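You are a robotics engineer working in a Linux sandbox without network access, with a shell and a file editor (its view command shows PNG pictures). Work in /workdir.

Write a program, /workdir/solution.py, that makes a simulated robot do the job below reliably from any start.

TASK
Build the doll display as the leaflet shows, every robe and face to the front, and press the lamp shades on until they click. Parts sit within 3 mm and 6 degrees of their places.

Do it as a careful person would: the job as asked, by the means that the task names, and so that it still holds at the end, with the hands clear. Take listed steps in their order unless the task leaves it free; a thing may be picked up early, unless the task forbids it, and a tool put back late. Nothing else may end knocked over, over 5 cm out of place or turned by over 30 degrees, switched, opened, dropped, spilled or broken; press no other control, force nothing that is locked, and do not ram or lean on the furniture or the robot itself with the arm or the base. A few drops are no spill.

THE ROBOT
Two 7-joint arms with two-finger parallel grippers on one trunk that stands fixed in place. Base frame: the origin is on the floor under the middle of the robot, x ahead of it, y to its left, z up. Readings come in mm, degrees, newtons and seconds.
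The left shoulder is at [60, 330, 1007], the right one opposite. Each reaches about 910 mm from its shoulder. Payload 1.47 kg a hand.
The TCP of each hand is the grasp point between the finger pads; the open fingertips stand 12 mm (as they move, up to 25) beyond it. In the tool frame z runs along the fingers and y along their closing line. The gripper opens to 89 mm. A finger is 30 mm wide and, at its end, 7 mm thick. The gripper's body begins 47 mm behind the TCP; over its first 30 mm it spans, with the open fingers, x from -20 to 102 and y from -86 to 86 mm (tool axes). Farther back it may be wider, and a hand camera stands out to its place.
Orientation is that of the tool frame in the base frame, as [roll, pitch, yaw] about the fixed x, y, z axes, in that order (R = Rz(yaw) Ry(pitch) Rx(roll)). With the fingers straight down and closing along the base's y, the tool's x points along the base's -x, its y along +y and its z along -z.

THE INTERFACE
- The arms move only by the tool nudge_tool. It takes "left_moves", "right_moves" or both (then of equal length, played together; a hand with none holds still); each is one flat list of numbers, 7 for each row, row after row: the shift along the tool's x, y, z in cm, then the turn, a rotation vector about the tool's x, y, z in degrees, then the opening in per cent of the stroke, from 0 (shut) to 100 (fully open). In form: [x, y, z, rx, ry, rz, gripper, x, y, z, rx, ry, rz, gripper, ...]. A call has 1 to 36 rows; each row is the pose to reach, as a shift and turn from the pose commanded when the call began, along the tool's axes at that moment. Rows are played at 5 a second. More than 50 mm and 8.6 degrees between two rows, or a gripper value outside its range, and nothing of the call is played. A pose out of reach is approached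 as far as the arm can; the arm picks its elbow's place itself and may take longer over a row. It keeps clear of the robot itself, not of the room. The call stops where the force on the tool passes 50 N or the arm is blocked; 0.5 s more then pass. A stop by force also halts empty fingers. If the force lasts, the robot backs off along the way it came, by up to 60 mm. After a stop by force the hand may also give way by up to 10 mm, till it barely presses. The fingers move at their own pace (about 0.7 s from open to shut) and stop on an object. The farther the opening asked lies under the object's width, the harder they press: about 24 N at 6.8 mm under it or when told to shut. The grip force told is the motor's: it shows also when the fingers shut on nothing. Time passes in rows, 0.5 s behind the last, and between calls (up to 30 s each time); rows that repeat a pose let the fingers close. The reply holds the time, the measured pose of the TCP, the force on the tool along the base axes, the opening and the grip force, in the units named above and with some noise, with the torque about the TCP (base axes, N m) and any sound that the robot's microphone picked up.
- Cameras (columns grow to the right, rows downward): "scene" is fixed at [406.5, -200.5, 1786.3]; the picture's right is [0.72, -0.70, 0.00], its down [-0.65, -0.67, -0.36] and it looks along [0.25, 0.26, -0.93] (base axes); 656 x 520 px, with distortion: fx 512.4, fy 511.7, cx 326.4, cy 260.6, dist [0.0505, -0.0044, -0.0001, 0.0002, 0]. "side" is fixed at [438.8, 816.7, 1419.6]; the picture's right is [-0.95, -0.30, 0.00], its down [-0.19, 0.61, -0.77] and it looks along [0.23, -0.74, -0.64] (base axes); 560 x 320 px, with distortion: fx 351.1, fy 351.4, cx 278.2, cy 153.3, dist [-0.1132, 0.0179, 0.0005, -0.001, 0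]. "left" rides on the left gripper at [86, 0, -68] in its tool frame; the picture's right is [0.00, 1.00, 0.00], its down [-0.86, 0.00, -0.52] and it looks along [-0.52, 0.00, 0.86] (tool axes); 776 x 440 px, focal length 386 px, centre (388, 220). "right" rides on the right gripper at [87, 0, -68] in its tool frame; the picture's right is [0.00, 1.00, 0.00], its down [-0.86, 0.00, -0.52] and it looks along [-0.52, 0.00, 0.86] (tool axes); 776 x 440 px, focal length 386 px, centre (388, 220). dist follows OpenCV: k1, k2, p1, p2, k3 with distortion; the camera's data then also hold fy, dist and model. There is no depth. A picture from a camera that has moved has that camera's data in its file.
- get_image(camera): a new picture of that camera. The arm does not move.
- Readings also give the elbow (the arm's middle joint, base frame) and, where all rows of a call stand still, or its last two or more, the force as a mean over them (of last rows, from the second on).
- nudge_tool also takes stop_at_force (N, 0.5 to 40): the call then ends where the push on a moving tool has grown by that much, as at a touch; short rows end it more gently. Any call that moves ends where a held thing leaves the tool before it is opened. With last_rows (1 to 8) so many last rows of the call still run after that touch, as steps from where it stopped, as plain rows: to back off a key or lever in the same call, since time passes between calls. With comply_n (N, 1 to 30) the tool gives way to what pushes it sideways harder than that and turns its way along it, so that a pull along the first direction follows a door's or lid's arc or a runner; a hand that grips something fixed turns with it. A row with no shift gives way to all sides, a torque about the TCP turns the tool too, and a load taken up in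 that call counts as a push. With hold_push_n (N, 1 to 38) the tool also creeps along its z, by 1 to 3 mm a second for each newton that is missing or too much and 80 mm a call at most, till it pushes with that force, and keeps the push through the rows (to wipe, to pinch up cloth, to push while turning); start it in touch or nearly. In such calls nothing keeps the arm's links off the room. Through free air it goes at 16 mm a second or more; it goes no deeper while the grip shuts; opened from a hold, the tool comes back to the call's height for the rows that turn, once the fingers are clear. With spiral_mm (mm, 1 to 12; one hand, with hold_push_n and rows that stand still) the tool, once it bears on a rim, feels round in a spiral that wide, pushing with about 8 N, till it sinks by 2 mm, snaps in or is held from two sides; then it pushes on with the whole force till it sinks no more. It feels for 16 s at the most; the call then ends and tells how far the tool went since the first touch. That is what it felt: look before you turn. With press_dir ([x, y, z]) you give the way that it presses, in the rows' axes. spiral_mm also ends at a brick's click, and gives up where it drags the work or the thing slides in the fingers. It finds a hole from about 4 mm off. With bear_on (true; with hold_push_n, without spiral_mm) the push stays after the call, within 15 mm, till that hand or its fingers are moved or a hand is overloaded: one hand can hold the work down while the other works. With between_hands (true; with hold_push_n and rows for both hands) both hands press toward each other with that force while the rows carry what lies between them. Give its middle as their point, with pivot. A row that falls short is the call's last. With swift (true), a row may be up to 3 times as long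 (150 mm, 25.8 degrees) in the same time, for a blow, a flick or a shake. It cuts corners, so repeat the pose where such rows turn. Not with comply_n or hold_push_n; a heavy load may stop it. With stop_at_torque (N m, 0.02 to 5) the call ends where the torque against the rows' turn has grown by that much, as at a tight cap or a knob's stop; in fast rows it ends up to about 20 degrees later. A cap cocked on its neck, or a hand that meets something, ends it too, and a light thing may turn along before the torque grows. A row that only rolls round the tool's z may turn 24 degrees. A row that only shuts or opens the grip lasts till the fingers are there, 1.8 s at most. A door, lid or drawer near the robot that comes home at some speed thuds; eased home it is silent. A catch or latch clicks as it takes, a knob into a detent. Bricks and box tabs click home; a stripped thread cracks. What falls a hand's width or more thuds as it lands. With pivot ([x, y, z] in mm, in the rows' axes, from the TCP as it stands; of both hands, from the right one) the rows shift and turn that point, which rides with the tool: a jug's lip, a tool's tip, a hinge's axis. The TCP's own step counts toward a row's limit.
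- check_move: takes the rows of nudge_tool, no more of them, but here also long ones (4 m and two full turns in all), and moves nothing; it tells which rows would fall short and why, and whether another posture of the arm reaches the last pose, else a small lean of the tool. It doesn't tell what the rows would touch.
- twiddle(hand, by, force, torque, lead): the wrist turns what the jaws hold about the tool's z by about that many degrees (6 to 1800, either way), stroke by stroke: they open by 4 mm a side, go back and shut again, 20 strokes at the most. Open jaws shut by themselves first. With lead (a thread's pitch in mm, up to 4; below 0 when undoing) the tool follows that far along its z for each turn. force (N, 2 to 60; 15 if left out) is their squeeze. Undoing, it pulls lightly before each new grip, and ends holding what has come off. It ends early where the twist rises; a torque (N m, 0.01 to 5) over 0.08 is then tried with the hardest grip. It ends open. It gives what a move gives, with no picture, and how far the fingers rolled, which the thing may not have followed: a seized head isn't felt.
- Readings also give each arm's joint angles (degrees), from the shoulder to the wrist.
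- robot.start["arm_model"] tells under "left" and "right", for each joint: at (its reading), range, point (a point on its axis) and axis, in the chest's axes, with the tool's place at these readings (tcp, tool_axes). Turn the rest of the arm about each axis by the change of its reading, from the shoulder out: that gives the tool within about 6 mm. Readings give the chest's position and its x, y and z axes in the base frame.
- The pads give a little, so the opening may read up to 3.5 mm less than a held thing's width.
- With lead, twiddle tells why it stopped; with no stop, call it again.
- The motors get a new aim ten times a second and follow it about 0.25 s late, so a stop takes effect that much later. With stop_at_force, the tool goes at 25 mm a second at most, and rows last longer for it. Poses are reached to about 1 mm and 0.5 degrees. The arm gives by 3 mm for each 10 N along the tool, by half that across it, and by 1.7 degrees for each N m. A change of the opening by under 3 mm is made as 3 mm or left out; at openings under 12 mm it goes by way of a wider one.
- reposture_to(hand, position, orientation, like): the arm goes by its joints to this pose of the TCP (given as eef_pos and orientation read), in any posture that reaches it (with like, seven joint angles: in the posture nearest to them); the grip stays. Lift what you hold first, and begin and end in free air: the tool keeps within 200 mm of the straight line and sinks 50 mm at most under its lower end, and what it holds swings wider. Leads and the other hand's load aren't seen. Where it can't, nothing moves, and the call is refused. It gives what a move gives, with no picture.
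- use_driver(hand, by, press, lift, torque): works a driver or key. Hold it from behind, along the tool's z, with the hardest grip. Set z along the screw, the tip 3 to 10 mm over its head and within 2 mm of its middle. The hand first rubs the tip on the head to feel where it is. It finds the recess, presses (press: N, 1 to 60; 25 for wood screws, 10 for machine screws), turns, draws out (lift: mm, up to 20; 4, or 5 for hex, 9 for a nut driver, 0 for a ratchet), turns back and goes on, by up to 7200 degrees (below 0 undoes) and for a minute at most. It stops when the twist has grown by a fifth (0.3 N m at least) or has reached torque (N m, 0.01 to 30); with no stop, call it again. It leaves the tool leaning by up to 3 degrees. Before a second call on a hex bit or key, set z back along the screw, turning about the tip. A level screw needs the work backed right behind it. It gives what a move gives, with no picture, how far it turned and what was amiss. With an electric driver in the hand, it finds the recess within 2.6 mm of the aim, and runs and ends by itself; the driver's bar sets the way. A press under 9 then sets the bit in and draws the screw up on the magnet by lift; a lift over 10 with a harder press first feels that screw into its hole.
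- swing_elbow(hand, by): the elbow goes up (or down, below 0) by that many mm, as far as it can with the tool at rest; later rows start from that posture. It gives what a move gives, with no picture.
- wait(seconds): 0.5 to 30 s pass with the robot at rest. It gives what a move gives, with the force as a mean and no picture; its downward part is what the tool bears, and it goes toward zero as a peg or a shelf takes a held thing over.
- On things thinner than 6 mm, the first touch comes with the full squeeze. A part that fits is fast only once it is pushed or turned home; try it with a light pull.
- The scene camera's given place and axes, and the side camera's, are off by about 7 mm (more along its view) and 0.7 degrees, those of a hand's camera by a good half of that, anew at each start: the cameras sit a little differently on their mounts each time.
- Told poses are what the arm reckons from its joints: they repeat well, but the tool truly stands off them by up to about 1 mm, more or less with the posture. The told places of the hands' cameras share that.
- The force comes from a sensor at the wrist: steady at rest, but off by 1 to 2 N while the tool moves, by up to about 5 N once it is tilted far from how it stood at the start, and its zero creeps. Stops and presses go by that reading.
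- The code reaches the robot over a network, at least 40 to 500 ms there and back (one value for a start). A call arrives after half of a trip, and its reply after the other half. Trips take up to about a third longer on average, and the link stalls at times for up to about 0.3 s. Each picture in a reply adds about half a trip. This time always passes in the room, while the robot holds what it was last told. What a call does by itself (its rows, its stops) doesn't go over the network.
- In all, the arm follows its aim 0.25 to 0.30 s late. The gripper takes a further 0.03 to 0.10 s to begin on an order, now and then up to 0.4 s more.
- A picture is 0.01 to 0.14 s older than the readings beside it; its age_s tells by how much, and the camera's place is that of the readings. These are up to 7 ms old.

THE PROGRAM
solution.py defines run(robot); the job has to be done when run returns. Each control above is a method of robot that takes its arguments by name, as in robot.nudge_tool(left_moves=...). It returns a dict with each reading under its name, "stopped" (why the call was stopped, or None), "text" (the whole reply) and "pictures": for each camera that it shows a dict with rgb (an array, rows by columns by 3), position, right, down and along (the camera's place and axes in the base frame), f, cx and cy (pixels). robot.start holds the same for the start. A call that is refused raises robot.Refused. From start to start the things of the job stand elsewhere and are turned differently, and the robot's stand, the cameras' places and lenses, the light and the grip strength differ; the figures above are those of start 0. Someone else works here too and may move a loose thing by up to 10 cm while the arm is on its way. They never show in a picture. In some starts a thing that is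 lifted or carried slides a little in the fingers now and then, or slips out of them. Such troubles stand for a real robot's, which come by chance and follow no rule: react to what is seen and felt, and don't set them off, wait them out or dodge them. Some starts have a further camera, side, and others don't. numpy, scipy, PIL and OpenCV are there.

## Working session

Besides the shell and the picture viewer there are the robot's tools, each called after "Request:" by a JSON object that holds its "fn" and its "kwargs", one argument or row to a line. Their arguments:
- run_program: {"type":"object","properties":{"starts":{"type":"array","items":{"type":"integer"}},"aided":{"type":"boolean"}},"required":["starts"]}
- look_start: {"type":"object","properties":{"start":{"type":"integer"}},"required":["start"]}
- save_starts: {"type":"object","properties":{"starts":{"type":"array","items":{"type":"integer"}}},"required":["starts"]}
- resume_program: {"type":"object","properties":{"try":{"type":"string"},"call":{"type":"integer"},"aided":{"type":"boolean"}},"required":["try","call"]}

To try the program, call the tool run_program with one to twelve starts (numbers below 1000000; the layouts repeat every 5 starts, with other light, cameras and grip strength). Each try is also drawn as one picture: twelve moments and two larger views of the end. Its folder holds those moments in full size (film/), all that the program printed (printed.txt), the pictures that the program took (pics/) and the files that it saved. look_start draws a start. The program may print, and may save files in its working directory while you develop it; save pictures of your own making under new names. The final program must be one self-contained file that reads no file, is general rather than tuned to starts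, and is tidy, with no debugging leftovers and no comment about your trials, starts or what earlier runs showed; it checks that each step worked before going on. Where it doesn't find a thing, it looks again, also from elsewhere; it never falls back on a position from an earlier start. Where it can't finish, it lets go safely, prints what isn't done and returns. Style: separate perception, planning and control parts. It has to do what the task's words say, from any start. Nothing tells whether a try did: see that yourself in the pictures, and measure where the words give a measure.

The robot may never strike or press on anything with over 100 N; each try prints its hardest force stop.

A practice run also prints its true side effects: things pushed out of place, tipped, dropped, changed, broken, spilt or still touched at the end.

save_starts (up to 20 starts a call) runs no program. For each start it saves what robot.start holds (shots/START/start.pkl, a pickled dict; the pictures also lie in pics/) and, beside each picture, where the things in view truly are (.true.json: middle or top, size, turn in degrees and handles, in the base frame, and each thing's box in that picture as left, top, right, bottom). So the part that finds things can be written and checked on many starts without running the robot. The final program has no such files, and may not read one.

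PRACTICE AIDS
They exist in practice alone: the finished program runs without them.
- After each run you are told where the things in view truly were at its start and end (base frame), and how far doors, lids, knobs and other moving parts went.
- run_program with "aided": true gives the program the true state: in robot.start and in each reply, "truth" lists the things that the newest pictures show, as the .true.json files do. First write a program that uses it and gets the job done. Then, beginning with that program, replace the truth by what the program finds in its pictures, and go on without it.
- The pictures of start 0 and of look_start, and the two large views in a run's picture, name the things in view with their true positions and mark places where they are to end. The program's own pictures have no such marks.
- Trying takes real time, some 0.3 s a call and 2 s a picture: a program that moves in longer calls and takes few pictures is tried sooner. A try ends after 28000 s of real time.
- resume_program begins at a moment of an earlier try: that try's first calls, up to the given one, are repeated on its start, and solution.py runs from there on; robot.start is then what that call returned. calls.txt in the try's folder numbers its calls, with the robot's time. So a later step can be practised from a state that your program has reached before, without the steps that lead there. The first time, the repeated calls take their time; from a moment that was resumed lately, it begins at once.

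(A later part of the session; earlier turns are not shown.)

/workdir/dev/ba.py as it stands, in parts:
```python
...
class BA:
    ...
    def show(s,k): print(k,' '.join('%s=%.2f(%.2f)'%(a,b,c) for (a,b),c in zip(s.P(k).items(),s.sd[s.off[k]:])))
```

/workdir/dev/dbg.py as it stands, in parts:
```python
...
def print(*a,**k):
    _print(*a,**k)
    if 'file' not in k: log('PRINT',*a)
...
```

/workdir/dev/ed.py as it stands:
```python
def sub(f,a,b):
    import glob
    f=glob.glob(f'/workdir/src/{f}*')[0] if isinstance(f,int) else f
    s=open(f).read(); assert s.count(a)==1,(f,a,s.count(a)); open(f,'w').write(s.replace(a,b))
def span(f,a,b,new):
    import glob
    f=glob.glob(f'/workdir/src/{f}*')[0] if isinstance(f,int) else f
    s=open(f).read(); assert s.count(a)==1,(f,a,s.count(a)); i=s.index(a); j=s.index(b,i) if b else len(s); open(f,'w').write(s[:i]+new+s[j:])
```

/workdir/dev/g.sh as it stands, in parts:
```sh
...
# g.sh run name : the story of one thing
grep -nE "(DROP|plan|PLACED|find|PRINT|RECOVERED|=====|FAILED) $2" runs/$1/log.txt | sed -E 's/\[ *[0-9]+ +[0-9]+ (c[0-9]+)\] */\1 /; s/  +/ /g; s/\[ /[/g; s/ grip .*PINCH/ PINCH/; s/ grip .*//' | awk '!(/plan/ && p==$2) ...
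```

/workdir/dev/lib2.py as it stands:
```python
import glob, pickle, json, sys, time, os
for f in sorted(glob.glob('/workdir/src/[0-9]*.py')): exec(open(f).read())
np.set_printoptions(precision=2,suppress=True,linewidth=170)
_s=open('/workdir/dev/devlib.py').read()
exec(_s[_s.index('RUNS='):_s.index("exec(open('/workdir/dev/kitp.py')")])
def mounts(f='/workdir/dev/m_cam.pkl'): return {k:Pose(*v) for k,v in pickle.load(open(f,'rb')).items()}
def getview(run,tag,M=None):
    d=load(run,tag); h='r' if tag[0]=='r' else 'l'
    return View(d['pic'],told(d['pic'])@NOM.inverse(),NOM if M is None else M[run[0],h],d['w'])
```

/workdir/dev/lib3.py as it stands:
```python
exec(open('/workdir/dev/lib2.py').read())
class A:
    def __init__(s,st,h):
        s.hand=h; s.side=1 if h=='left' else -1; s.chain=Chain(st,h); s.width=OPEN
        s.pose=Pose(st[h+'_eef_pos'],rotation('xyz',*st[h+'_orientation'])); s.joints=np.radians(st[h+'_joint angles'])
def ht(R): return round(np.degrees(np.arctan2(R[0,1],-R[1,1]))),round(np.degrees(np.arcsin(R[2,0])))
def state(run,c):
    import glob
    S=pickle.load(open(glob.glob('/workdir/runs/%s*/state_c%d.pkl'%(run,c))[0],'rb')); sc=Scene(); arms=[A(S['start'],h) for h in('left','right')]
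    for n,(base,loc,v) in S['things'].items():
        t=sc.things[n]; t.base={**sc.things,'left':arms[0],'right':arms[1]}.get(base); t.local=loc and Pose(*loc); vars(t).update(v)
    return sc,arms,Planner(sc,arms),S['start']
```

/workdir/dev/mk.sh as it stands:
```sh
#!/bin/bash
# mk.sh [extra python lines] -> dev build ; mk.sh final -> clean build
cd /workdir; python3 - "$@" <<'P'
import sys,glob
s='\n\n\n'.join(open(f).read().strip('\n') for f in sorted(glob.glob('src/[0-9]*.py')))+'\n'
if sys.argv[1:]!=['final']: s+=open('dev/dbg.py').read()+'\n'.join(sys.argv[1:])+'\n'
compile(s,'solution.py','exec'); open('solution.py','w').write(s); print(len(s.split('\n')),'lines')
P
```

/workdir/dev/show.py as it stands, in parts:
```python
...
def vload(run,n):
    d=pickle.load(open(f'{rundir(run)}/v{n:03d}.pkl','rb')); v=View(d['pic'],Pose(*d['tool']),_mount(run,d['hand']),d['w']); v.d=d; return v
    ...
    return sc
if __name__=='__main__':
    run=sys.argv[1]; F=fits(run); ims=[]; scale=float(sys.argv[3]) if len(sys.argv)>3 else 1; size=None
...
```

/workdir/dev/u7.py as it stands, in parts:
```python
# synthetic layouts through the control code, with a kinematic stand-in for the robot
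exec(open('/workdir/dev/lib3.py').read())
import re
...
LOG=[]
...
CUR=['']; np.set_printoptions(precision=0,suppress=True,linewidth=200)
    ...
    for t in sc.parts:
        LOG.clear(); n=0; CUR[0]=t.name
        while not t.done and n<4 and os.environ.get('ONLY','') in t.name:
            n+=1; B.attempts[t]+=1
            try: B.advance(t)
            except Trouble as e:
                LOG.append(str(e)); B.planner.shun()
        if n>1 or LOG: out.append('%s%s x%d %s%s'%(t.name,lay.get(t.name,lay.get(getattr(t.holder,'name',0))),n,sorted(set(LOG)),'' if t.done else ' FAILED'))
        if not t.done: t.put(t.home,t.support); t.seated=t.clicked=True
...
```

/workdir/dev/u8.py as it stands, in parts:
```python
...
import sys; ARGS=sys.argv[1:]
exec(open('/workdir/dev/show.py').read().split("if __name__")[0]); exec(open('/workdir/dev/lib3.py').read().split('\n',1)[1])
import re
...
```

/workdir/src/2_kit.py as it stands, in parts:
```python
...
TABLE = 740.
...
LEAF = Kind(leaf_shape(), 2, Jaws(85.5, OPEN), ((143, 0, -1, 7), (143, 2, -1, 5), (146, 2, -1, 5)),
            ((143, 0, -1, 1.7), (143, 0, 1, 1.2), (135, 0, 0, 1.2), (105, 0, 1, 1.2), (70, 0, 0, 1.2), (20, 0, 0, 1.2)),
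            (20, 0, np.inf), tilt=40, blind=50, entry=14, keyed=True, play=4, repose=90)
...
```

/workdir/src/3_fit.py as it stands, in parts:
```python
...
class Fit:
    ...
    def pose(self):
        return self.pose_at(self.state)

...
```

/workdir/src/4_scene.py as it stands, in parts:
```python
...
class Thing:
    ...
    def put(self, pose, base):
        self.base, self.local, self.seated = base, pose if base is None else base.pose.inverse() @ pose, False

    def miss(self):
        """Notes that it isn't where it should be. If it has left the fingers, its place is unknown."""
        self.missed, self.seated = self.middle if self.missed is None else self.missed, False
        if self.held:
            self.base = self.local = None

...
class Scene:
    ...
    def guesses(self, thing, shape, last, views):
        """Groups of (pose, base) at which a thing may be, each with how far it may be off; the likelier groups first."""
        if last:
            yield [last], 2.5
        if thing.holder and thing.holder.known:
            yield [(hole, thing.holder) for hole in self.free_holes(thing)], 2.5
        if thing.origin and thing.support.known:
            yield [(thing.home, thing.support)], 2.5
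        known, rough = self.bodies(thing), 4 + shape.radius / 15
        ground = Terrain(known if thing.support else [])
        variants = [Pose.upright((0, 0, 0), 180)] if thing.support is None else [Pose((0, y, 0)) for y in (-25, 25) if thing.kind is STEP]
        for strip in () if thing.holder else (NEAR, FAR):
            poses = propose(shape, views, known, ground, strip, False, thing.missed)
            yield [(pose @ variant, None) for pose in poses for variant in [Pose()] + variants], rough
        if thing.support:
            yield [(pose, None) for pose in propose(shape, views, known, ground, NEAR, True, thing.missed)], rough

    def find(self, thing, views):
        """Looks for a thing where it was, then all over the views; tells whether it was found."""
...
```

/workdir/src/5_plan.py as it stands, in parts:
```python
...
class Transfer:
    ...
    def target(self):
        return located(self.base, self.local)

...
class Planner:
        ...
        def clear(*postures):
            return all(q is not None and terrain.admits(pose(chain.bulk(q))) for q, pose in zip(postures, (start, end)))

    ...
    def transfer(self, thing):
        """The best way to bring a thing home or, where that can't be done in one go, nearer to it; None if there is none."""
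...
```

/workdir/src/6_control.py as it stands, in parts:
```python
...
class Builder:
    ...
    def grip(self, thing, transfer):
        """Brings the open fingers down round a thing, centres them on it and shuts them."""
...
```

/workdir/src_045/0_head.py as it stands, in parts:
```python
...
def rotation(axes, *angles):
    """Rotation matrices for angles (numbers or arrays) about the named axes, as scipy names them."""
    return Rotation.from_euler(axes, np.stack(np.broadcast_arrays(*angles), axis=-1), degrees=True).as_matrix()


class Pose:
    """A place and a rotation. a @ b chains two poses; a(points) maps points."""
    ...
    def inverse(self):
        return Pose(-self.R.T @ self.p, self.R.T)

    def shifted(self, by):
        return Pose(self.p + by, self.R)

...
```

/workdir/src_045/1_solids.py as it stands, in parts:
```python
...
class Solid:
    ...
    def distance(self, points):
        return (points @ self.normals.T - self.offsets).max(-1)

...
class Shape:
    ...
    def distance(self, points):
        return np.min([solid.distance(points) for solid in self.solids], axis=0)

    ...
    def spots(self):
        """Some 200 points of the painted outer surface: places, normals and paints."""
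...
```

```bash
cd /workdir && python3 - <<'P'
s=open('dev/u7.py').read()
s=s.replace("        LOG.clear(); n=0; CUR[0]=t.name\n","""        LOG.clear(); n=0; CUR[0]=t.name
        if os.environ.get('MOVE') and t.base is None:
            for j in range(200):
                a=rng.uniform(0,7); P=t.pose.shifted(rng.uniform(40,100)*np.array([np.cos(a),np.sin(a),0])); pts=P(np.r_[t.shape.points,t.shape.spots[0]]); pts[:,2]=TABLE+8
                if pts[:,0].min()>495 and pts[:,0].max()<915 and all(o.shape.distance(o.pose.inverse()(pts)).min()>10 for o in sc.things.values() if o.known and o.base is None and o is not t):
                    t.put(P,None); t.seated=True; lay[t.name]=np.r_[P.p[:2],P.yaw].astype(int); break
""")
open('dev/u7.py','w').write(s)
P
export OMP_NUM_THREADS=1 MOVE=1; (timeout 560 python3 dev/u7.py 600 32 1.0 > /tmp/a.txt 2>&1 & timeout 560 python3 dev/u7.py 700 32 1.0 > /tmp/b.txt 2>&1; wait); cat /tmp/a.txt /tmp/b.txt | grep -oE "^[0-9]+ dais|\"[^\"]*(x[2-9]|FAIL|SHORT)[^\"]*\"|'[^'\"]*x[2-9] \[\]'|.*Error.*" | grep -B1 -v dais | grep -v "^--" | cut -c1-200; wc -l /tmp/a.txt /tmp/b.txt
```

```text
709 dais
'blue body[849 -70  16] x2 []'
725 dais
"left stem[574 293   1] x2 ['the hand found no way']"
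  32 /tmp/a.txt
  32 /tmp/b.txt
  64 total
```

```bash
cd /workdir && export OMP_NUM_THREADS=1; for s in 96 94 91; do echo "## $s"; awk '/PRINT middle leaf: the/{f=1} f' runs/045_start$s/log.txt | grep -E "middle leaf" | head -9 | cut -c1-200; done; python3 dev/show.py 045_start96 90,91,94,96,103,104,105,106,107 0.66 3
```

```text
## 96
[ 585  595 c383] PRINT middle leaf: the middle leaf isn't where it was
[ 643  684 c457]   find middle leaf False
[ 647  684 c457] ===== middle leaf 2
[ 654  703 c460]   fit middle leaf  [107] FAIL 0.39/103 d [-0.  0.  0.] [-0.  -3.5  0.1] at [797.2  51.3 746. ] [  -0.    -3.5 -177.4] 
[ 654  703 c460]   fit middle leaf  [107] FAIL 0.39/103 d [-0.  0.  0.] [-0.  -3.5  0.1] at [797.2  51.3 746. ] [  -0.    -3.5 -177.4] 
[ 654  703 c460] PRINT middle leaf: the middle leaf isn't where it was
[ 710  789 c533]   find middle leaf False
[ 714  789 c533] ===== middle leaf 3
[ 722  807 c536]   fit middle leaf  [124] FAIL 0.35/91 d [0. 0. 0.] [-0.  -3.6  0.1] at [797.2  51.4 746. ] [  -0.    -3.6 -177.3] 
## 94
[ 919  934 c564] PRINT middle leaf: the middle leaf isn't where it was
[ 994 1025 c636]   find middle leaf False
[ 999 1025 c636] ===== middle leaf 3
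[1007 1044 c639]   fit middle leaf  [142] OK 0.55/129 d [ 0. -0. -0.] [ 0.  -0.8 -0. ] at [799.7  68.9 746. ] [   0.    -0.8 -175. ] 
[1013 1058 c646]   fit middle leaf  [143] OK 0.52/177 d [-0.  0. -0.] [-0.   3.7 -0. ] at [799.9  68.2 746. ] [-0.   3.7  4.9] 
[1013 1058 c646]   PLACED middle leaf seated True turn 0.0
[1013 1058 c646] ===== middle leaf 4
[1015 1060 c649]   fit middle leaf  [144] FAIL 0.46/149 d [-0. -0.  0.] [ 0.  -1.1 -0. ] at [799.9  68.2 746. ] [-0.   2.5  4.9] 
[1015 1060 c649]   fit middle leaf  [144] FAIL 0.46/149 d [-0. -0.  0.] [ 0.  -1.1 -0. ] at [799.9  68.2 746. ] [-0.   2.5  4.9] 
## 91
[1213 1453 c812] PRINT middle leaf: the middle leaf isn't where it was
[1288 1562 c892]   find middle leaf True [711.6 304.2 764.1] [-2.3 71.3 92.4]
[1350 1629 c917]   find middle leaf True [711.6 304.1 763.7] [-2.5 71.  92.2]
[1372 1678 c942] ===== middle leaf 4
[1374 1678 c942]   plan middle leaf left (95,4) (2,80) dais [797.3  51.1 754. ] 2.4 grip [ -7.1   0.  158.7] [180. -75.   0.] 
[1377 1685 c945]   fit middle leaf  [199] OK 0.94/427 d [ 0.1 -0.1 -0.5] [-0.   0.1 -0. ] at [711.8 303.9 763.1] [-2.6 71.1 92.1] 
[1379 1690 c948]   fit middle leaf  [200] OK 0.87/327 d [-0.3 -0.1 -0.1] [ 0.  -0.  -0.1] at [711.5 303.8 763. ] [-2.8 71.1 91.9] 
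[1383 1696 c952]   fit middle leaf held [201] OK 0.90/326 d [-0.  -0.1  0.2] [-0. -0. -0.] at [711.2 303.8 784.4] [-2.8 71.1 91.9] 
[1383 1696 c952]   plan middle leaf left (95,4) (2,80) dais [797.3  51.1 754. ] 2.4 grip [ -7.7   0.  159.1] [179.9 -75.1   0. ] 
```

View /tmp/a.png

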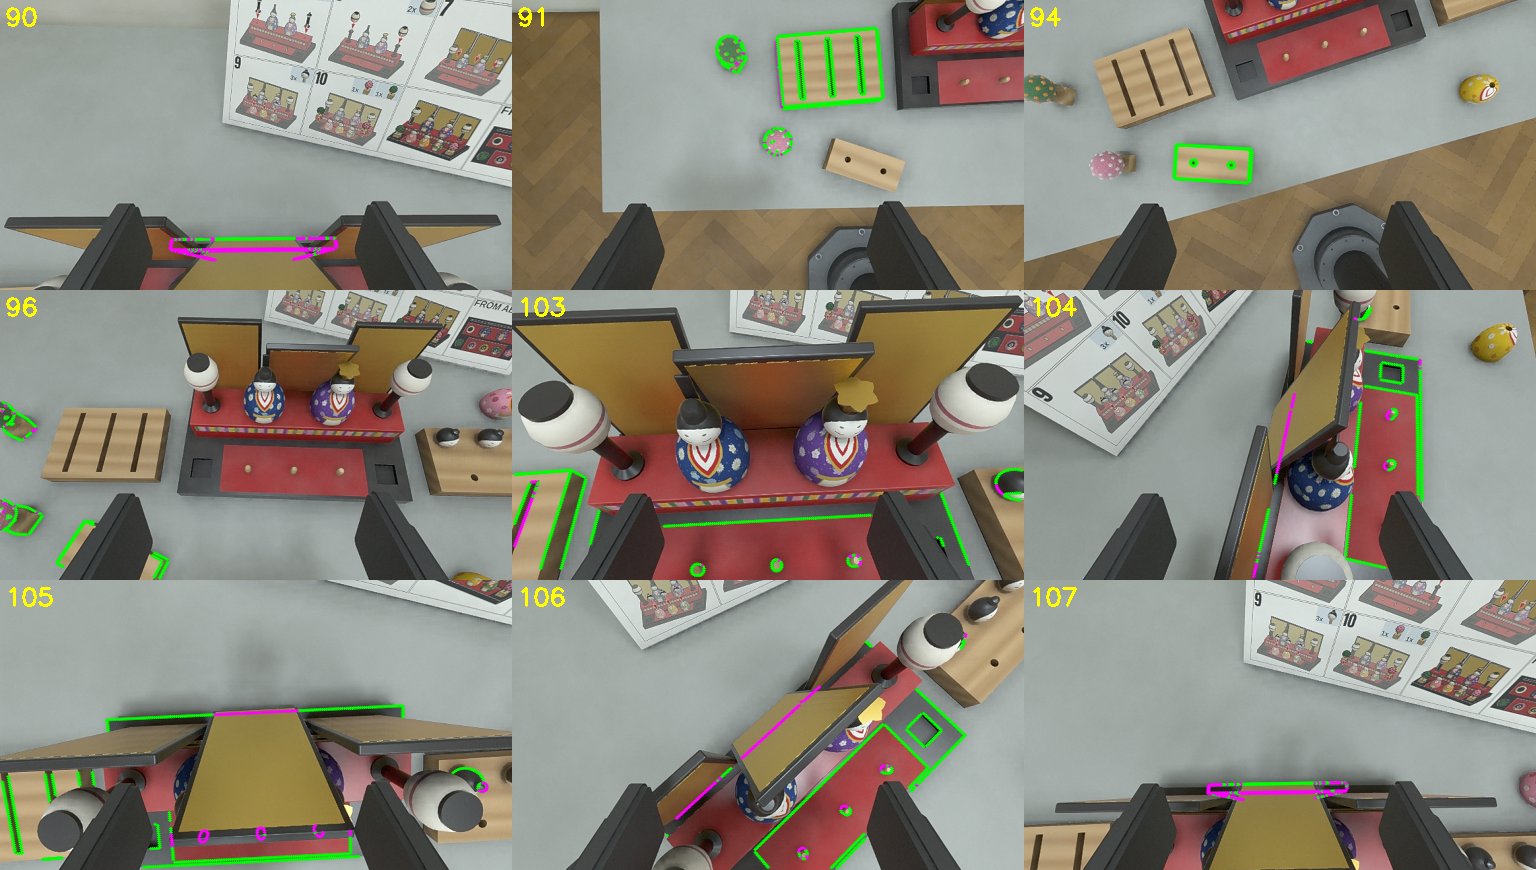

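```bash
cd /workdir && python3 - <<'P'
exec(open('dev/ed.py').read())
sub(4,"""            yield [(thing.home, thing.support)], 2.5
""","""            yield [(thing.home, thing.support)], 2.5
        if thing.origin and thing.kind is LEAF:
            yield [(thing.home @ Pose((x, 0, 14), rotation('xyz', 0, -lean, 0)), None) for x in (0, 7) for lean in (10, 14, 18)], 5
""")
P
export OMP_NUM_THREADS=1; cat > /tmp/t.py <<'P'
exec(open('/workdir/dev/show.py').read().split("if __name__")[0]); exec(open('/workdir/dev/lib3.py').read().split('\n',1)[1])
for run,c,a in (('045_start96',383,91),('045_start94',564,126)):
    sc,arms,pl,_=state(run,c); t=sc.things['middle leaf']; t.miss(); t.origin=1; om=sc.merit
    def merit(t,*a):
        r=om(t,*a); print(round(r[0],2),r[1].p.round(),round(r[1].tilt),end='; '); return r
    sc.merit=merit
    t0=time.time(); print(sc.find(t,[vload(run,i) for i in range(a,a+16)]),t.pose.p,t.pose.yaw,time.time()-t0)
    r=pl.transfer(t); print(r and (r.arm.hand,ht((t.pose@r.grip).R),ht((r.target@r.grip).R),r.grip.p,getattr(r.base,'name',0)))
P
python3 /tmp/t.py
```

```text
0.23 [800.  52. 745.] 4; 0.2 [708. 262. 746.] 1; 0.18 [702. 350. 747.] 9; 0.18 [706. 307. 746.] 2; 0.22 [800.  52. 745.] 4; 0.85 [811.  52. 761.] 20; 0.85 [811.  52. 761.] 20; 0.85 [811.  52. 761.] 20; 0.49 [810.  52. 760.] 18; 0.85 [811.  52. 761.] 20; 0.85 [811.  52. 761.] 20; 0.23 [ 780.   10. 1057.] 163; 0 [ 829.  -17. 1059.] 165; 0.28 [780.  51. 902.] 5; 0.34 [ 763.   84. 1017.] 164; 0.27 [ 743.  -71. 1010.] 135; 0.38 [ 764.   27. 1021.] 160; 0.18 [780.  42. 869.] 20; 0.15 [766.  90. 897.] 136; 0.15 [808.  69. 990.] 160; 0.3 [757.  32. 869.] 42; True [810.52  51.77 760.56] 2.4631248656008307 12.747253894805908
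('left', (2, 85), (2, 71), array([ -1.71,   0.  , 152.62]), 'dais')
0.4 [803.  70. 747.] 10; 0.12 [724. 279. 746.] 13; 0.26 [723. 366. 745.] 1; 0.24 [723. 320. 746.] 2; 0.42 [803.  67. 748.] 10; 0.8 [801.  65. 757.] 10; 0.8 [801.  65. 757.] 10; 0.3 [800.  65. 761.] 18; 0.8 [801.  65. 757.] 10; 0.8 [801.  65. 757.] 10; 0.3 [800.  67. 770.] 14; 0.11 [ 794.   34. 1031.] 173; True [800.53  64.54 756.82] 4.853224350994257 10.4878089427948
('right', (4, 64), (5, 62), array([ -2.5 ,   0.  , 155.56]), 'dais')
```

```bash
cd /workdir && python3 - <<'P'
exec(open('dev/ed.py').read())
sub(4,"[(thing.home @ Pose((x, 0, 14), rotation('xyz', 0, -lean, 0)), None) for x in (0, 7) for lean in (10, 14, 18)], 5","[(thing.home @ Pose((x, 0, 14), rotation('xyz', 0, -lean, 0)), None) for x, lean in ((0, 11), (7, 16))], 5")
P
dev/mk.sh "LIMIT=3" "ONLY=['middle leaf']" "RESUME=[('045_start96',457),('045_start94',636)]" "MAIN=lambda b:(b.recover(b.scene.things['middle leaf']),b.assemble())"; ls runs/045_start96/state_c45* runs/045_start94/state_c63*
```

```text
2173 lines
runs/045_start94/state_c636.pkl
runs/045_start96/state_c457.pkl
```

Request:
{"fn": "resume_program", "kwargs": {
  "try": "045_start96",
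  "call": 457
}}

```text
start 96: the program ran to its end; ended at 1047 s after 256 calls; force stops 0; side effects: doll head0 is still touched; picture: runs/046_start96/film.png
truly, at the start (base frame, mm): black dais middle [729.0, 48.0, 755.0], turned -88.0 degrees; red step middle [563.0, 41.0, 765.0], turned -97.0 degrees; gold screen leaf middle [702.0, 354.0, 823.0], turned 4.0 degrees; gold screen leaf middle [705.0, 309.0, 823.0], turned 4.0 degrees; gold screen leaf middle [709.0, 256.0, 823.0], turned 4.0 degrees; blue doll body middle [822.0, -155.0, 763.0], turned -72.0 degrees; tall-hatted doll head middle [694.0, -243.0, 779.0], turned -94.0 degrees; purple doll body middle [614.0, -245.0, 763.0], turned -119.0 degrees; crowned doll head middle [691.0, -187.0, 773.0], turned -76.0 degrees; pink doll body middle [814.0, -265.0, 760.0], turned -77.0 degrees; bare doll head middle [748.0, -268.0, 771.0], turned -103.0 degrees; yellow doll body middle [558.0, -162.0, 760.0], turned -117.0 degrees; bare doll head middle [741.0, -156.0, 771.0], turned -67.0 degrees; green doll body middle [624.0, -327.0, 760.0], turned -97.0 degrees; bare doll head middle [745.0, -212.0, 771.0], turned -85.0 degrees; black lamp stem middle [568.0, 281.0, 785.0], turned -109.0 degrees
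truly, at the end (base frame, mm): black dais middle [729.0, 48.0, 755.0], turned -88.0 degrees; red step middle [755.0, 49.0, 785.0], turned 92.0 degrees; gold screen leaf middle [793.0, 141.0, 823.0], turned 92.0 degrees; gold screen leaf middle [784.0, 51.0, 833.0], turned 92.0 degrees; gold screen leaf middle [800.0, -39.0, 823.0], turned 92.0 degrees; blue doll body middle [754.0, 91.0, 824.0], turned -86.0 degrees; tall-hatted doll head middle [752.0, 92.0, 863.0], turned -88.0 degrees; purple doll body middle [757.0, 8.0, 823.0], turned -87.0 degrees; crowned doll head middle [757.0, 8.0, 856.0], turned -88.0 degrees; pink doll body middle [814.0, -265.0, 760.0], turned -77.0 degrees; bare doll head middle [748.0, -268.0, 771.0], turned -103.0 degrees; yellow doll body middle [558.0, -162.0, 760.0], turned -117.0 degrees; bare doll head middle [741.0, -156.0, 771.0], turned -67.0 degrees; green doll body middle [624.0, -327.0, 760.0], turned -97.0 degrees; bare doll head middle [745.0, -212.0, 771.0], turned -85.0 degrees; black lamp stem middle [760.0, -61.0, 823.0], turned -77.0 degrees
middle leaf: the fingers met something
middle leaf: the fingers met something
middle leaf: the fingers met something
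ENOUGH
```

```bash
cd /workdir && grep -E "middle leaf|FORCE" runs/046_start96/log.txt | head -24 | cut -c1-220
```

```text
[ 591  776 c537]   find middle leaf True [810.6  51.9 760.3] [  0.  -19.6   2.5]
[ 596  776 c537] ===== middle leaf 1
[ 596  776 c537]   plan middle leaf right (3,75) (2,62) dais [797.7  51.4 754. ] 2.3 grip [ -0.    0.  152.8] [180. -55.   0.] 
[ 615  802 c544]   fit middle leaf  [17] OK 1.00/272 d [ 0.1 -0.   0. ] [0.  0.2 0.3] at [810.6  51.9 760.3] [ -0.1 -19.3   2.8] 
[ 619  805 c546]    nudge r 8 {'stop_at_force': 3} [760.5  50.5 910.3] F [-0.1  0.   0.6]  w88.9 stopped in row 8 (right hand): FORCE; the commanded pose now lies on the row's line, as far along as the tool got
[ 619  805 c546] PRINT middle leaf: the fingers met something
[ 691  865 c598]   find middle leaf True [810.   51.5 761.3] [  0.2 -19.5   2.2]
[ 741  906 c621]   find middle leaf True [810.7  51.9 760.5] [  0.1 -19.8   2.2]
[ 741  906 c621] ===== middle leaf 2
[ 742  906 c621]   plan middle leaf left (2,85) (2,71) dais [797.6  51.4 754. ] 2.4 grip [ -1.7   0.  152.6] [180. -65.   0.] 
[ 755  923 c627]   fit middle leaf  [34] OK 1.00/60 d [-0. -0. -0.] [-0.   0.   0.2] at [810.7  51.9 760.5] [  0.  -19.7   2.5] 
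[ 758  927 c629]    nudge l 8 {'stop_at_force': 3} [758.3  50.  909.6] F [-0.4 -0.3 -0.3]  w88.9 stopped in row 8 (left hand): FORCE; the commanded pose now lies on the row's line, as far along as the tool got
[ 758  927 c629] PRINT middle leaf: the fingers met something
[ 829  983 c681]   find middle leaf True [810.   53.1 758.2] [  0.3 -19.1   2.5]
[ 879 1023 c704]   find middle leaf True [810.8  51.9 760.6] [  0.1 -19.8   2.2]
[ 879 1023 c704] ===== middle leaf 3
[ 879 1023 c704]   plan middle leaf right (2,75) (2,62) dais [797.5  51.2 754. ] 2.4 grip [ -0.    0.  152.8] [180. -55.   0.] 
[ 895 1044 c711]   fit middle leaf  [51] OK 1.00/273 d [ 0.1  0.1 -0. ] [-0.1  0.3  0.3] at [810.9  52.  760.5] [ -0.1 -19.5   2.6] 
[ 901 1047 c713]    nudge r 8 {'stop_at_force': 3} [760.5  50.4 910. ] F [-0.1  0.2  0.6]  w88.9 stopped in row 8 (right hand): FORCE; the commanded pose now lies on the row's line, as far along as the tool got
[ 901 1047 c713] PRINT middle leaf: the fingers met something
```

```bash
cd /workdir; dev/mk.sh "LIMIT=4"
```

```text
2170 lines
```

Request:
{"fn": "run_program", "kwargs": {
  "starts": [95,97,98,99,100,101]
}}

```text
start 95: the program ran to its end; ended at 835 s after 593 calls; force stops 0; side effects: none; picture: runs/047_start95/film.png
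truly, at the start (base frame, mm): black dais middle [715.0, 64.0, 755.0], turned -92.0 degrees; red step middle [560.0, 69.0, 765.0], turned -80.0 degrees; gold screen leaf middle [724.0, 365.0, 823.0], turned -2.0 degrees; gold screen leaf middle [723.0, 320.0, 823.0], turned -2.0 degrees; gold screen leaf middle [722.0, 267.0, 823.0], turned -2.0 degrees; blue doll body middle [823.0, -136.0, 763.0], turned -93.0 degrees; tall-hatted doll head middle [694.0, -215.0, 779.0], turned -94.0 degrees; purple doll body middle [571.0, -243.0, 763.0], turned -109.0 degrees; crowned doll head middle [690.0, -159.0, 773.0], turned -76.0 degrees; pink doll body middle [827.0, -226.0, 760.0], turned -59.0 degrees; bare doll head middle [747.0, -240.0, 771.0], turned -103.0 degrees; yellow doll body middle [557.0, -154.0, 760.0], turned -117.0 degrees; bare doll head middle [741.0, -128.0, 771.0], turned -67.0 degrees; green doll body middle [551.0, -315.0, 760.0], turned -94.0 degrees; bare doll head middle [744.0, -184.0, 771.0], turned -85.0 degrees; black lamp stem middle [594.0, 355.0, 785.0], turned -90.0 degrees
truly, at the end (base frame, mm): black dais middle [715.0, 64.0, 755.0], turned -92.0 degrees; red step middle [741.0, 63.0, 785.0], turned -92.0 degrees; gold screen leaf middle [787.0, 151.0, 823.0], turned -92.0 degrees; gold screen leaf middle [783.0, 61.0, 823.0], turned -92.0 degrees; gold screen leaf middle [779.0, -29.0, 823.0], turned 88.0 degrees; blue doll body middle [743.0, 105.0, 823.0], turned -92.0 degrees; tall-hatted doll head middle [743.0, 105.0, 863.0], turned -94.0 degrees; purple doll body middle [740.0, 21.0, 823.0], turned -91.0 degrees; crowned doll head middle [740.0, 21.0, 856.0], turned -92.0 degrees; pink doll body middle [671.0, 126.0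, 780.0], turned -91.0 degrees; bare doll head middle [666.0, 6.0, 807.0], turned -93.0 degrees; yellow doll body middle [669.0, 65.0, 780.0], turned -92.0 degrees; bare doll head middle [671.0, 126.0, 807.0], turned -92.0 degrees; green doll body middle [666.0, 6.0, 780.0], turned -92.0 degrees; bare doll head middle [669.0, 65.0, 807.0], turned -92.0 degrees; black lamp stem middle [737.0, -47.0, 823.0], turned -44.0 degrees

start 97: the program ran to its end; ended at 1020 s after 662 calls; force stops 0; side effects: none; picture: runs/047_start97/film.png
truly, at the start (base frame, mm): black dais middle [735.0, 65.0, 755.0], turned -91.0 degrees; red step middle [598.0, 92.0, 765.0], turned -91.0 degrees; gold screen leaf middle [724.0, 360.0, 823.0], turned -1.0 degrees; gold screen leaf middle [723.0, 315.0, 823.0], turned -1.0 degrees; gold screen leaf middle [723.0, 262.0, 823.0], turned -1.0 degrees; blue doll body middle [816.0, -135.0, 763.0], turned -77.0 degrees; tall-hatted doll head middle [697.0, -220.0, 779.0], turned -95.0 degrees; purple doll body middle [555.0, -256.0, 763.0], turned -88.0 degrees; crowned doll head middle [695.0, -164.0, 773.0], turned -77.0 degrees; pink doll body middle [812.0, -273.0, 760.0], turned -70.0 degrees; bare doll head middle [750.0, -247.0, 771.0], turned -104.0 degrees; yellow doll body middle [560.0, -112.0, 760.0], turned -123.0 degrees; bare doll head middle [747.0, -135.0, 771.0], turned -68.0 degrees; green doll body middle [634.0, -318.0, 760.0], turned -95.0 degrees; bare doll head middle [748.0, -191.0, 771.0], turned -86.0 degrees; black lamp stem middle [538.0, 328.0, 785.0], turned -81.0 degrees
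truly, at the end (base frame, mm): black dais middle [735.0, 65.0, 755.0], turned -91.0 degrees; red step middle [761.0, 65.0, 785.0], turned -91.0 degrees; gold screen leaf middle [804.0, 153.0, 823.0], turned -91.0 degrees; gold screen leaf middle [803.0, 64.0, 823.0], turned -91.0 degrees; gold screen leaf middle [800.0, -27.0, 823.0], turned 89.0 degrees; blue doll body middle [762.0, 107.0, 823.0], turned -91.0 degrees; tall-hatted doll head middle [762.0, 107.0, 863.0], turned -93.0 degrees; purple doll body middle [760.0, 23.0, 823.0], turned -91.0 degrees; crowned doll head middle [760.0, 23.0, 856.0], turned -91.0 degrees; pink doll body middle [690.0, 126.0, 780.0], turned -90.0 degrees; bare doll head middle [688.0, 6.0, 807.0], turned -91.0 degrees; yellow doll body middle [689.0, 66.0, 780.0], turned -90.0 degrees; bare doll head middle [689.0, 126.0, 807.0], turned -92.0 degrees; green doll body middle [688.0, 6.0, 780.0], turned -90.0 degrees; bare doll head middle [689.0, 66.0, 807.0], turned -91.0 degrees; black lamp stem middle [764.0, 175.0, 823.0], turned -133.0 degrees

start 98: the program ran to its end; ended at 1389 s after 894 calls; force stops 0; side effects: none; picture: runs/047_start98/film.png
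truly, at the start (base frame, mm): black dais middle [726.0, 59.0, 755.0], turned -92.0 degrees; red step middle [590.0, 74.0, 765.0], turned -90.0 degrees; gold screen leaf middle [755.0, 364.0, 823.0], turned -13.0 degrees; gold screen leaf middle [745.0, 320.0, 823.0], turned -13.0 degrees; gold screen leaf middle [734.0, 269.0, 823.0], turned -13.0 degrees; blue doll body middle [837.0, -155.0, 763.0], turned -102.0 degrees; tall-hatted doll head middle [699.0, -238.0, 779.0], turned -97.0 degrees; purple doll body middle [595.0, -248.0, 763.0], turned -92.0 degrees; crowned doll head middle [699.0, -182.0, 773.0], turned -79.0 degrees; pink doll body middle [833.0, -251.0, 760.0], turned -71.0 degrees; bare doll head middle [751.0, -266.0, 771.0], turned -106.0 degrees; yellow doll body middle [564.0, -107.0, 760.0], turned -111.0 degrees; bare doll head middle [751.0, -154.0, 771.0], turned -70.0 degrees; green doll body middle [602.0, -359.0, 760.0], turned -91.0 degrees; bare doll head middle [751.0, -210.0, 771.0], turned -88.0 degrees; black lamp stem middle [548.0, 341.0, 785.0], turned -83.0 degrees
truly, at the end (base frame, mm): black dais middle [726.0, 59.0, 755.0], turned -92.0 degrees; red step middle [752.0, 58.0, 785.0], turned -93.0 degrees; gold screen leaf middle [797.0, 146.0, 823.0], turned -92.0 degrees; gold screen leaf middle [794.0, 56.0, 823.0], turned -92.0 degrees; gold screen leaf middle [790.0, -34.0, 823.0], turned -92.0 degrees; blue doll body middle [754.0, 100.0, 823.0], turned -91.0 degrees; tall-hatted doll head middle [754.0, 100.0, 863.0], turned -93.0 degrees; purple doll body middle [750.0, 17.0, 823.0], turned -91.0 degrees; crowned doll head middle [751.0, 17.0, 856.0], turned -92.0 degrees; pink doll body middle [682.0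, 121.0, 780.0], turned -92.0 degrees; bare doll head middle [678.0, 1.0, 807.0], turned -92.0 degrees; yellow doll body middle [680.0, 61.0, 780.0], turned -92.0 degrees; bare doll head middle [683.0, 121.0, 807.0], turned -94.0 degrees; green doll body middle [677.0, 1.0, 780.0], turned -92.0 degrees; bare doll head middle [680.0, 61.0, 807.0], turned -92.0 degrees; black lamp stem middle [747.0, -52.0, 823.0], turned -58.0 degrees
blue body: the blue body isn't where it was
blue body: the fingers met something

start 99: the program ran to its end; ended at 1073 s after 744 calls; force stops 0; side effects: none; picture: runs/047_start99/film.png
truly, at the start (base frame, mm): black dais middle [732.0, 63.0, 755.0], turned -85.0 degrees; red step middle [565.0, 52.0, 765.0], turned -95.0 degrees; gold screen leaf middle [723.0, 369.0, 823.0], turned 1.0 degrees; gold screen leaf middle [724.0, 324.0, 823.0], turned 1.0 degrees; gold screen leaf middle [726.0, 271.0, 823.0], turned 1.0 degrees; blue doll body middle [831.0, -150.0, 763.0], turned -84.0 degrees; tall-hatted doll head middle [694.0, -220.0, 779.0], turned -96.0 degrees; purple doll body middle [601.0, -228.0, 763.0], turned -98.0 degrees; crowned doll head middle [694.0, -164.0, 773.0], turned -78.0 degrees; pink doll body middle [817.0, -225.0, 760.0], turned -68.0 degrees; bare doll head middle [747.0, -248.0, 771.0], turned -105.0 degrees; yellow doll body middle [606.0, -137.0, 760.0], turned -102.0 degrees; bare doll head middle [746.0, -136.0, 771.0], turned -69.0 degrees; green doll body middle [634.0, -334.0, 760.0], turned -74.0 degrees; bare doll head middle [746.0, -192.0, 771.0], turned -87.0 degrees; black lamp stem middle [608.0, 360.0, 785.0], turned -98.0 degrees
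truly, at the end (base frame, mm): black dais middle [732.0, 63.0, 755.0], turned -85.0 degrees; red step middle [759.0, 65.0, 785.0], turned -85.0 degrees; gold screen leaf middle [792.0, 159.0, 823.0], turned -85.0 degrees; gold screen leaf middle [800.0, 69.0, 823.0], turned 95.0 degrees; gold screen leaf middle [808.0, -21.0, 823.0], turned 95.0 degrees; blue doll body middle [755.0, 107.0, 823.0], turned -85.0 degrees; tall-hatted doll head middle [755.0, 107.0, 863.0], turned -89.0 degrees; purple doll body middle [762.0, 24.0, 823.0], turned -84.0 degrees; crowned doll head middle [762.0, 24.0, 856.0], turned -84.0 degrees; pink doll body middle [681.0, 119.0, 780.0], turned -84.0 degrees; bare doll head middle [692.0, -1.0, 807.0], turned -88.0 degrees; yellow doll body middle [687.0, 59.0, 780.0], turned -84.0 degrees; bare doll head middle [681.0, 119.0, 807.0], turned -85.0 degrees; green doll body middle [692.0, -1.0, 780.0], turned -84.0 degrees; bare doll head middle [687.0, 60.0, 807.0], turned -86.0 degrees; black lamp stem middle [769.0, -44.0, 823.0], turned -76.0 degrees
step: the step isn't where it was

start 100: the program ran to its end; ended at 1088 s after 609 calls; force stops 0; side effects: none; picture: runs/047_start100/film.png
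truly, at the start (base frame, mm): black dais middle [715.0, 64.0, 755.0], turned -92.0 degrees; red step middle [560.0, 69.0, 765.0], turned -80.0 degrees; gold screen leaf middle [724.0, 365.0, 823.0], turned -2.0 degrees; gold screen leaf middle [723.0, 320.0, 823.0], turned -2.0 degrees; gold screen leaf middle [722.0, 267.0, 823.0], turned -2.0 degrees; blue doll body middle [823.0, -136.0, 763.0], turned -93.0 degrees; tall-hatted doll head middle [694.0, -215.0, 779.0], turned -94.0 degrees; purple doll body middle [571.0, -243.0, 763.0], turned -109.0 degrees; crowned doll head middle [690.0, -159.0, 773.0], turned -76.0 degrees; pink doll body middle [827.0, -226.0, 760.0], turned -59.0 degrees; bare doll head middle [747.0, -240.0, 771.0], turned -103.0 degrees; yellow doll body middle [557.0, -154.0, 760.0], turned -117.0 degrees; bare doll head middle [741.0, -128.0, 771.0], turned -67.0 degrees; green doll body middle [551.0, -315.0, 760.0], turned -94.0 degrees; bare doll head middle [744.0, -184.0, 771.0], turned -85.0 degrees; black lamp stem middle [594.0, 355.0, 785.0], turned -90.0 degrees
truly, at the end (base frame, mm): black dais middle [715.0, 64.0, 755.0], turned -92.0 degrees; red step middle [741.0, 63.0, 785.0], turned -92.0 degrees; gold screen leaf middle [786.0, 151.0, 823.0], turned -92.0 degrees; gold screen leaf middle [783.0, 61.0, 823.0], turned -92.0 degrees; gold screen leaf middle [779.0, -29.0, 823.0], turned 88.0 degrees; blue doll body middle [743.0, 105.0, 823.0], turned -92.0 degrees; tall-hatted doll head middle [743.0, 105.0, 863.0], turned -95.0 degrees; purple doll body middle [739.0, 22.0, 823.0], turned -92.0 degrees; crowned doll head middle [739.0, 21.0, 856.0], turned -92.0 degrees; pink doll body middle [672.0, 126.0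, 780.0], turned -92.0 degrees; bare doll head middle [667.0, 6.0, 807.0], turned -94.0 degrees; yellow doll body middle [669.0, 66.0, 780.0], turned -92.0 degrees; bare doll head middle [672.0, 126.0, 807.0], turned -93.0 degrees; green doll body middle [666.0, 6.0, 780.0], turned -91.0 degrees; bare doll head middle [670.0, 66.0, 807.0], turned -92.0 degrees; black lamp stem middle [736.0, -46.0, 823.0], turned -57.0 degrees

start 101: the program ran to its end; ended at 1065 s after 653 calls; force stops 0; side effects: none; picture: runs/047_start101/film.png
truly, at the start (base frame, mm): black dais middle [729.0, 48.0, 755.0], turned -88.0 degrees; red step middle [563.0, 41.0, 765.0], turned -97.0 degrees; gold screen leaf middle [702.0, 354.0, 823.0], turned 4.0 degrees; gold screen leaf middle [705.0, 309.0, 823.0], turned 4.0 degrees; gold screen leaf middle [709.0, 256.0, 823.0], turned 4.0 degrees; blue doll body middle [822.0, -155.0, 763.0], turned -72.0 degrees; tall-hatted doll head middle [694.0, -243.0, 779.0], turned -94.0 degrees; purple doll body middle [614.0, -245.0, 763.0], turned -119.0 degrees; crowned doll head middle [691.0, -187.0, 773.0], turned -76.0 degrees; pink doll body middle [814.0, -265.0, 760.0], turned -77.0 degrees; bare doll head middle [748.0, -268.0, 771.0], turned -103.0 degrees; yellow doll body middle [558.0, -162.0, 760.0], turned -117.0 degrees; bare doll head middle [741.0, -156.0, 771.0], turned -67.0 degrees; green doll body middle [624.0, -327.0, 760.0], turned -97.0 degrees; bare doll head middle [745.0, -212.0, 771.0], turned -85.0 degrees; black lamp stem middle [568.0, 281.0, 785.0], turned -109.0 degrees
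truly, at the end (base frame, mm): black dais middle [729.0, 48.0, 755.0], turned -88.0 degrees; red step middle [755.0, 50.0, 785.0], turned 92.0 degrees; gold screen leaf middle [793.0, 141.0, 823.0], turned 92.0 degrees; gold screen leaf middle [797.0, 51.0, 823.0], turned 92.0 degrees; gold screen leaf middle [800.0, -38.0, 823.0], turned 92.0 degrees; blue doll body middle [753.0, 92.0, 823.0], turned -87.0 degrees; tall-hatted doll head middle [753.0, 92.0, 863.0], turned -88.0 degrees; purple doll body middle [757.0, 8.0, 823.0], turned -88.0 degrees; crowned doll head middle [757.0, 8.0, 856.0], turned -88.0 degrees; pink doll body middle [680.0, 107.0, 780.0], turned -87.0 degrees; bare doll head middle [685.0, -13.0, 807.0], turned -88.0 degrees; yellow doll body middle [683.0, 47.0, 780.0], turned -87.0 degrees; bare doll head middle [680.0, 107.0, 807.0], turned -88.0 degrees; green doll body middle [685.0, -13.0, 780.0], turned -88.0 degrees; bare doll head middle [683.0, 47.0, 807.0], turned -88.0 degrees; black lamp stem middle [751.0, 160.0, 823.0], turned -142.0 degrees
```

```bash
cd /workdir && ls runs/047_start98 | grep -v "^v[0-9]\|^state" ; awk '/===== blue body 1/{f=1} /===== purple/{f=0} f' runs/047_start98/log.txt | grep -E "blue|FORCE" | head -24 | cut -c1-220; grep -h -E "plan middle leaf|inserted" runs/047_*/log.txt | grep -A1 "middle leaf" | grep -v "^--" | awk '/inserted/{print p; print} {p=$0}' | cut -c1-150
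```

```text
calls.txt
film
film.png
fits.pkl
log.txt
mount_left.pkl
mount_right.pkl
pics
printed.txt
solution.py
[ 279  152 c89] ===== blue body 1
[ 279  152 c89]   plan blue body right (5,45) (16,45) step [753.4  99.9 800. ] -2.5 grip [-4.5 -1.5 28.3] [180. -45.  18.] 
[ 288  163 c96]   fit blue body  [21] FAIL 0.03/7 d [-0.  0.  0.] [ 0. -0.  0.] at [ 836.4 -155.1  740. ] [   0.    -0.  -156.5] 
[ 288  163 c96]   fit blue body  [21] FAIL 0.03/7 d [-0.  0.  0.] [ 0. -0.  0.] at [ 836.4 -155.1  740. ] [   0.    -0.  -156.5] 
[ 288  163 c96] PRINT blue body: the blue body isn't where it was
[ 380  260 c174]   find blue body True [844.7 -79.6 740. ] [ 0.   0.  -7.8]
[ 388  260 c174] ===== blue body 2
[ 388  260 c174]   plan blue body right (55,45) (61,45) step [753.4  99.6 800. ] -2.4 grip [-2.2 -4.3 28.3] [180. -45.  63.] 
[ 400  291 c177]   fit blue body  [38] OK 0.94/209 d [-0.1  0.5 -0. ] [-0.  -0.   0.4] at [844.5 -79.1 740. ] [-0.  -0.  -7.5] 
[ 402  295 c179]    nudge r 11 {'stop_at_force': 3} [841.5 -83.2 779.9] F [-0.4  0.4  1. ]  w60.9 stopped in row 10 (right hand): FORCE; the commanded pose now lies on the row's line, as far along as the tool got
[ 402  295 c179] PRINT blue body: the fingers met something
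[ 447  366 c233]   fit blue body  [49, 50, 46, 47] OK 0.91/333 d [ 0.4 -0.3  0.1] [0.  0.  0.1] at [845.  -79.4 740.1] [ 0.   0.  -7.3] 
[ 454  366 c233] ===== blue body 3
[ 454  366 c233]   plan blue body right (11,40) (16,40) step [752.9  99.7 800. ] -2.5 grip [-3.2 -1.  28.6] [180. -40.  18.] 
[ 461  378 c236]   fit blue body  [51] OK 0.89/190 d [-0.  -0.5 -0. ] [0.  0.  0.2] at [844.9 -79.8 740. ] [ 0.   0.  -7.2] 
[ 464  382 c239]   fit blue body  [52] OK 0.90/281 d [-0.2  0.4  0. ] [-0. -0. -0.] at [844.7 -79.4 740. ] [-0.  -0.  -7.2] 
[ 468  388 c243]   fit blue body held [53] OK 0.90/252 d [ 0.  -0.1  0.5] [-0.2  0.1  0. ] at [844.7 -79.5 759.5] [-0.2  0.1 -7.3] 
[ 473  392 c246]   fit blue body held [54] OK 0.91/253 d [0.1 0.  0.4] [-0. -0. -0.] at [713.7  89.5 823.8] [-0.1  0.2 -2.5] 
[ 477  396 c250]   fit blue body held [55] OK 0.91/254 d [0.1 0.  0.4] [-0. -0. -0.] at [753.5  99.7 817.7] [-0.   0.1 -2.5] 
[ 477  396 c250]   insert blue body goal [750.2  99.3 828.1] sink 0.0
[ 483  403 c252]    nudge r 24 {'stop_at_force': 6} [750.6  99.1 828. ] F [-0.6  0.3  0.2]  w49.7 stopped in row 19 (right hand): FORCE; the commanded pose now lies on the row's line, as far along as the tool got
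[ 486  406 c255]   fit blue body  [56] OK 0.90/196 d [ 0.3 -0.2  0. ] [ 0.1 -0.   0.1] at [753.9  99.7 799.9] [ 0.1  0.1 -2.4] 
[ 486  406 c255]   PLACED blue body seated True turn 0.1
[ 861  657 c360]   plan middle leaf left (-2,52) (-2,52) dais [783.6  60.9 754. ] -2.5 grip [ -0.6   0.4 156.7] [179.9 -44.9   0.4] 
[ 870  662 c362]   inserted, tool-goal [ 0.6 -0.3 -0.4] F [ 0.1 -0.7  0. ]
[ 832  647 c382]   plan middle leaf left (2,52) (2,52) dais [797.4  51.1 754. ] -177.6 grip [  0.9  -0.  155.2] [ 179.9  -44.8 -179.9] 
[ 840  652 c384]   inserted, tool-goal [0.6 0.5 0. ] F [ 0.6 -0.3 -1.1]
[ 706  528 c361]   plan middle leaf left (-2,52) (-2,52) dais [783.2  62.1 754. ] -2.4 grip [ -1.   -0.9 156.2] [-179.9  -45.     0.1] 
[ 713  532 c363]   inserted, tool-goal [-0.3  0.8 -0.4] F [ 0.9  0.3 -1. ]
[ 757  574 c360]   plan middle leaf left (-2,52) (-1,52) dais [801.9  63.7 754. ] -1.4 grip [ -0.5  -0.1 156.5] [179.8 -44.8   0.3] 
[ 765  579 c362]   inserted, tool-goal [ 0.3 -0.   0. ] F [ 0.3  0.  -0.2]
[1069  820 c505]   plan middle leaf left (-3,52) (-2,52) dais [793.8  56.1 754. ] -2.5 grip [ -0.8  -0.1 158.6] [-179.6  -45.2   -0.2] 
[1076  824 c507]   inserted, tool-goal [ 0.1  0.2 -0.6] F [ 0.9 -1.5 -1.3]
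[1049  761 c517]   plan middle leaf left (5,42) (5,42) dais [800.2  68.7 754. ] -175.1 grip [ -2.3  -0.  158.6] [-179.9  -34.7  180. ] 
[1055  766 c519]   inserted, tool-goal [ 0.3 -0.1  0.4] F [-1.2 -0.1  0.4]
```

```bash
cd /workdir && for s in 99 100 97 101; do echo "# $s"; grep -E "fit hatted|PLACED hatted|plan hatted" runs/047_start$s/log.txt | sed -E 's/^\[[^]]*\] +//; s/ d \[.*\] at / at /' | cut -c1-130; done
```

```text
# 99
fit hatted head  [33, 32, 29, 31] OK 0.72/116 at [ 694.2 -219.1  748. ] [ 0.  -0.  -3.8] 
plan hatted head right (41,45) (50,45) blue body [755.4 106.8 831. ] 5.0 grip [-4.6 -4.6 46.2] [180. -45.  45.] 
fit hatted head  [56] OK 0.92/105 at [ 694.5 -221.   748.4] [ 0.   0.  -3.8] 
fit hatted head  [57] OK 0.90/151 at [ 695.3 -221.3  748.5] [-0.   0.  -3.9] 
fit hatted head held [58] OK 0.97/147 at [ 695.  -221.2  771.9] [-0.2  0.4 -4. ] 
fit hatted head held [59] OK 0.96/137 at [728.3  75.  852.5] [-1.4  0.7 -7.9] 
fit hatted head held [60] OK 0.93/133 at [756.6 106.4 852.3] [0.3 0.2 4.7] 
fit hatted head  [61] OK 0.88/101 at [756.2 105.9 832.2] [-0.6  0.4  1.8] 
PLACED hatted head seated True turn -2.6
fit hatted head  [167, 165, 164, 166] OK 0.86/339 at [754.9 107.  830.9] [0.  0.  1.5] 
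# 100
plan hatted head right (43,45) (43,45) blue body [742.8 105.2 831. ] -2.5 grip [-4.6 -4.6 46.2] [180. -45.  45.] 
fit hatted head  [31] OK 0.96/110 at [ 693.8 -215.3  748.4] [-0.   0.  -1.7] 
fit hatted head  [32] OK 0.98/166 at [ 693.9 -215.   748.4] [-0.   0.  -1.7] 
fit hatted head held [33] OK 0.99/149 at [ 693.6 -214.9  772.1] [-0.1  0.5 -1.8] 
fit hatted head held [34] OK 0.97/146 at [713.2  79.  851.1] [-0.3  0.4 -2.7] 
fit hatted head held [35] OK 0.97/147 at [743.8 105.2 851.5] [ 0.2  0.  -2.8] 
fit hatted head  [36] OK 0.95/108 at [743.6 105.  832.1] [ 0.1  0.1 -2.8] 
PLACED hatted head seated True turn -0.0
fit hatted head  [143, 140, 141, 142] OK 0.84/326 at [742.9 105.4 830.8] [ 0.  -0.  -3.2] 
# 97
plan hatted head right (41,45) (44,45) blue body [762.5 106.7 831. ] -1.3 grip [-4.6 -4.6 46.2] [180. -45.  45.] 
fit hatted head  [31] OK 0.91/104 at [ 696.5 -220.6  748.4] [ 0.   0.  -4.5] 
fit hatted head  [32] OK 0.97/166 at [ 697.1 -220.5  748.5] [-0.   0.  -4.6] 
fit hatted head held [33] OK 0.99/153 at [ 696.6 -220.3  771.8] [-0.1  0.6 -4.6] 
fit hatted head held [34] OK 0.99/152 at [733.   79.3 850.7] [-0.4  0.4 -1.2] 
fit hatted head held [35] OK 0.96/148 at [762.2 106.5 852.3] [ 0.1 -0.  -1.8] 
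fit hatted head  [36] OK 0.92/109 at [763.1 106.8 831.7] [-0.3 -1.2 -2.9] 
PLACED hatted head seated True turn -1.1
fit hatted head  [152, 149, 150, 151] OK 0.84/328 at [761.  106.5 830.8] [ 0.  -0.  -2.8] 
# 101
plan hatted head right (-3,45) (2,45) blue body [753.5  92.3 831. ] 2.5 grip [-6.5  0.  46.2] [180. -45.   0.] 
fit hatted head  [33] OK 0.89/102 at [ 694.3 -243.   748.4] [ 0.   0.  -2.7] 
fit hatted head  [34] OK 0.91/155 at [ 694.6 -242.5  748.4] [-0.   0.  -2.8] 
fit hatted head held [35] OK 0.99/151 at [ 694.7 -242.5  771.6] [-0.2  0.7 -2.8] 
fit hatted head held [36] OK 0.98/151 at [711.8  90.8 852. ] [-0.1  0.2  2.4] 
fit hatted head held [37] OK 0.97/151 at [753.   92.2 853.6] [-0.1 -0.2  2.3] 
fit hatted head  [38] OK 0.90/104 at [752.9  92.4 831.1] [-0.   0.3  1.2] 
PLACED hatted head seated True turn -1.1
fit hatted head  [150, 148, 147, 149] OK 0.84/334 at [753.   91.7 830.7] [-0. -0.  1.] 
```

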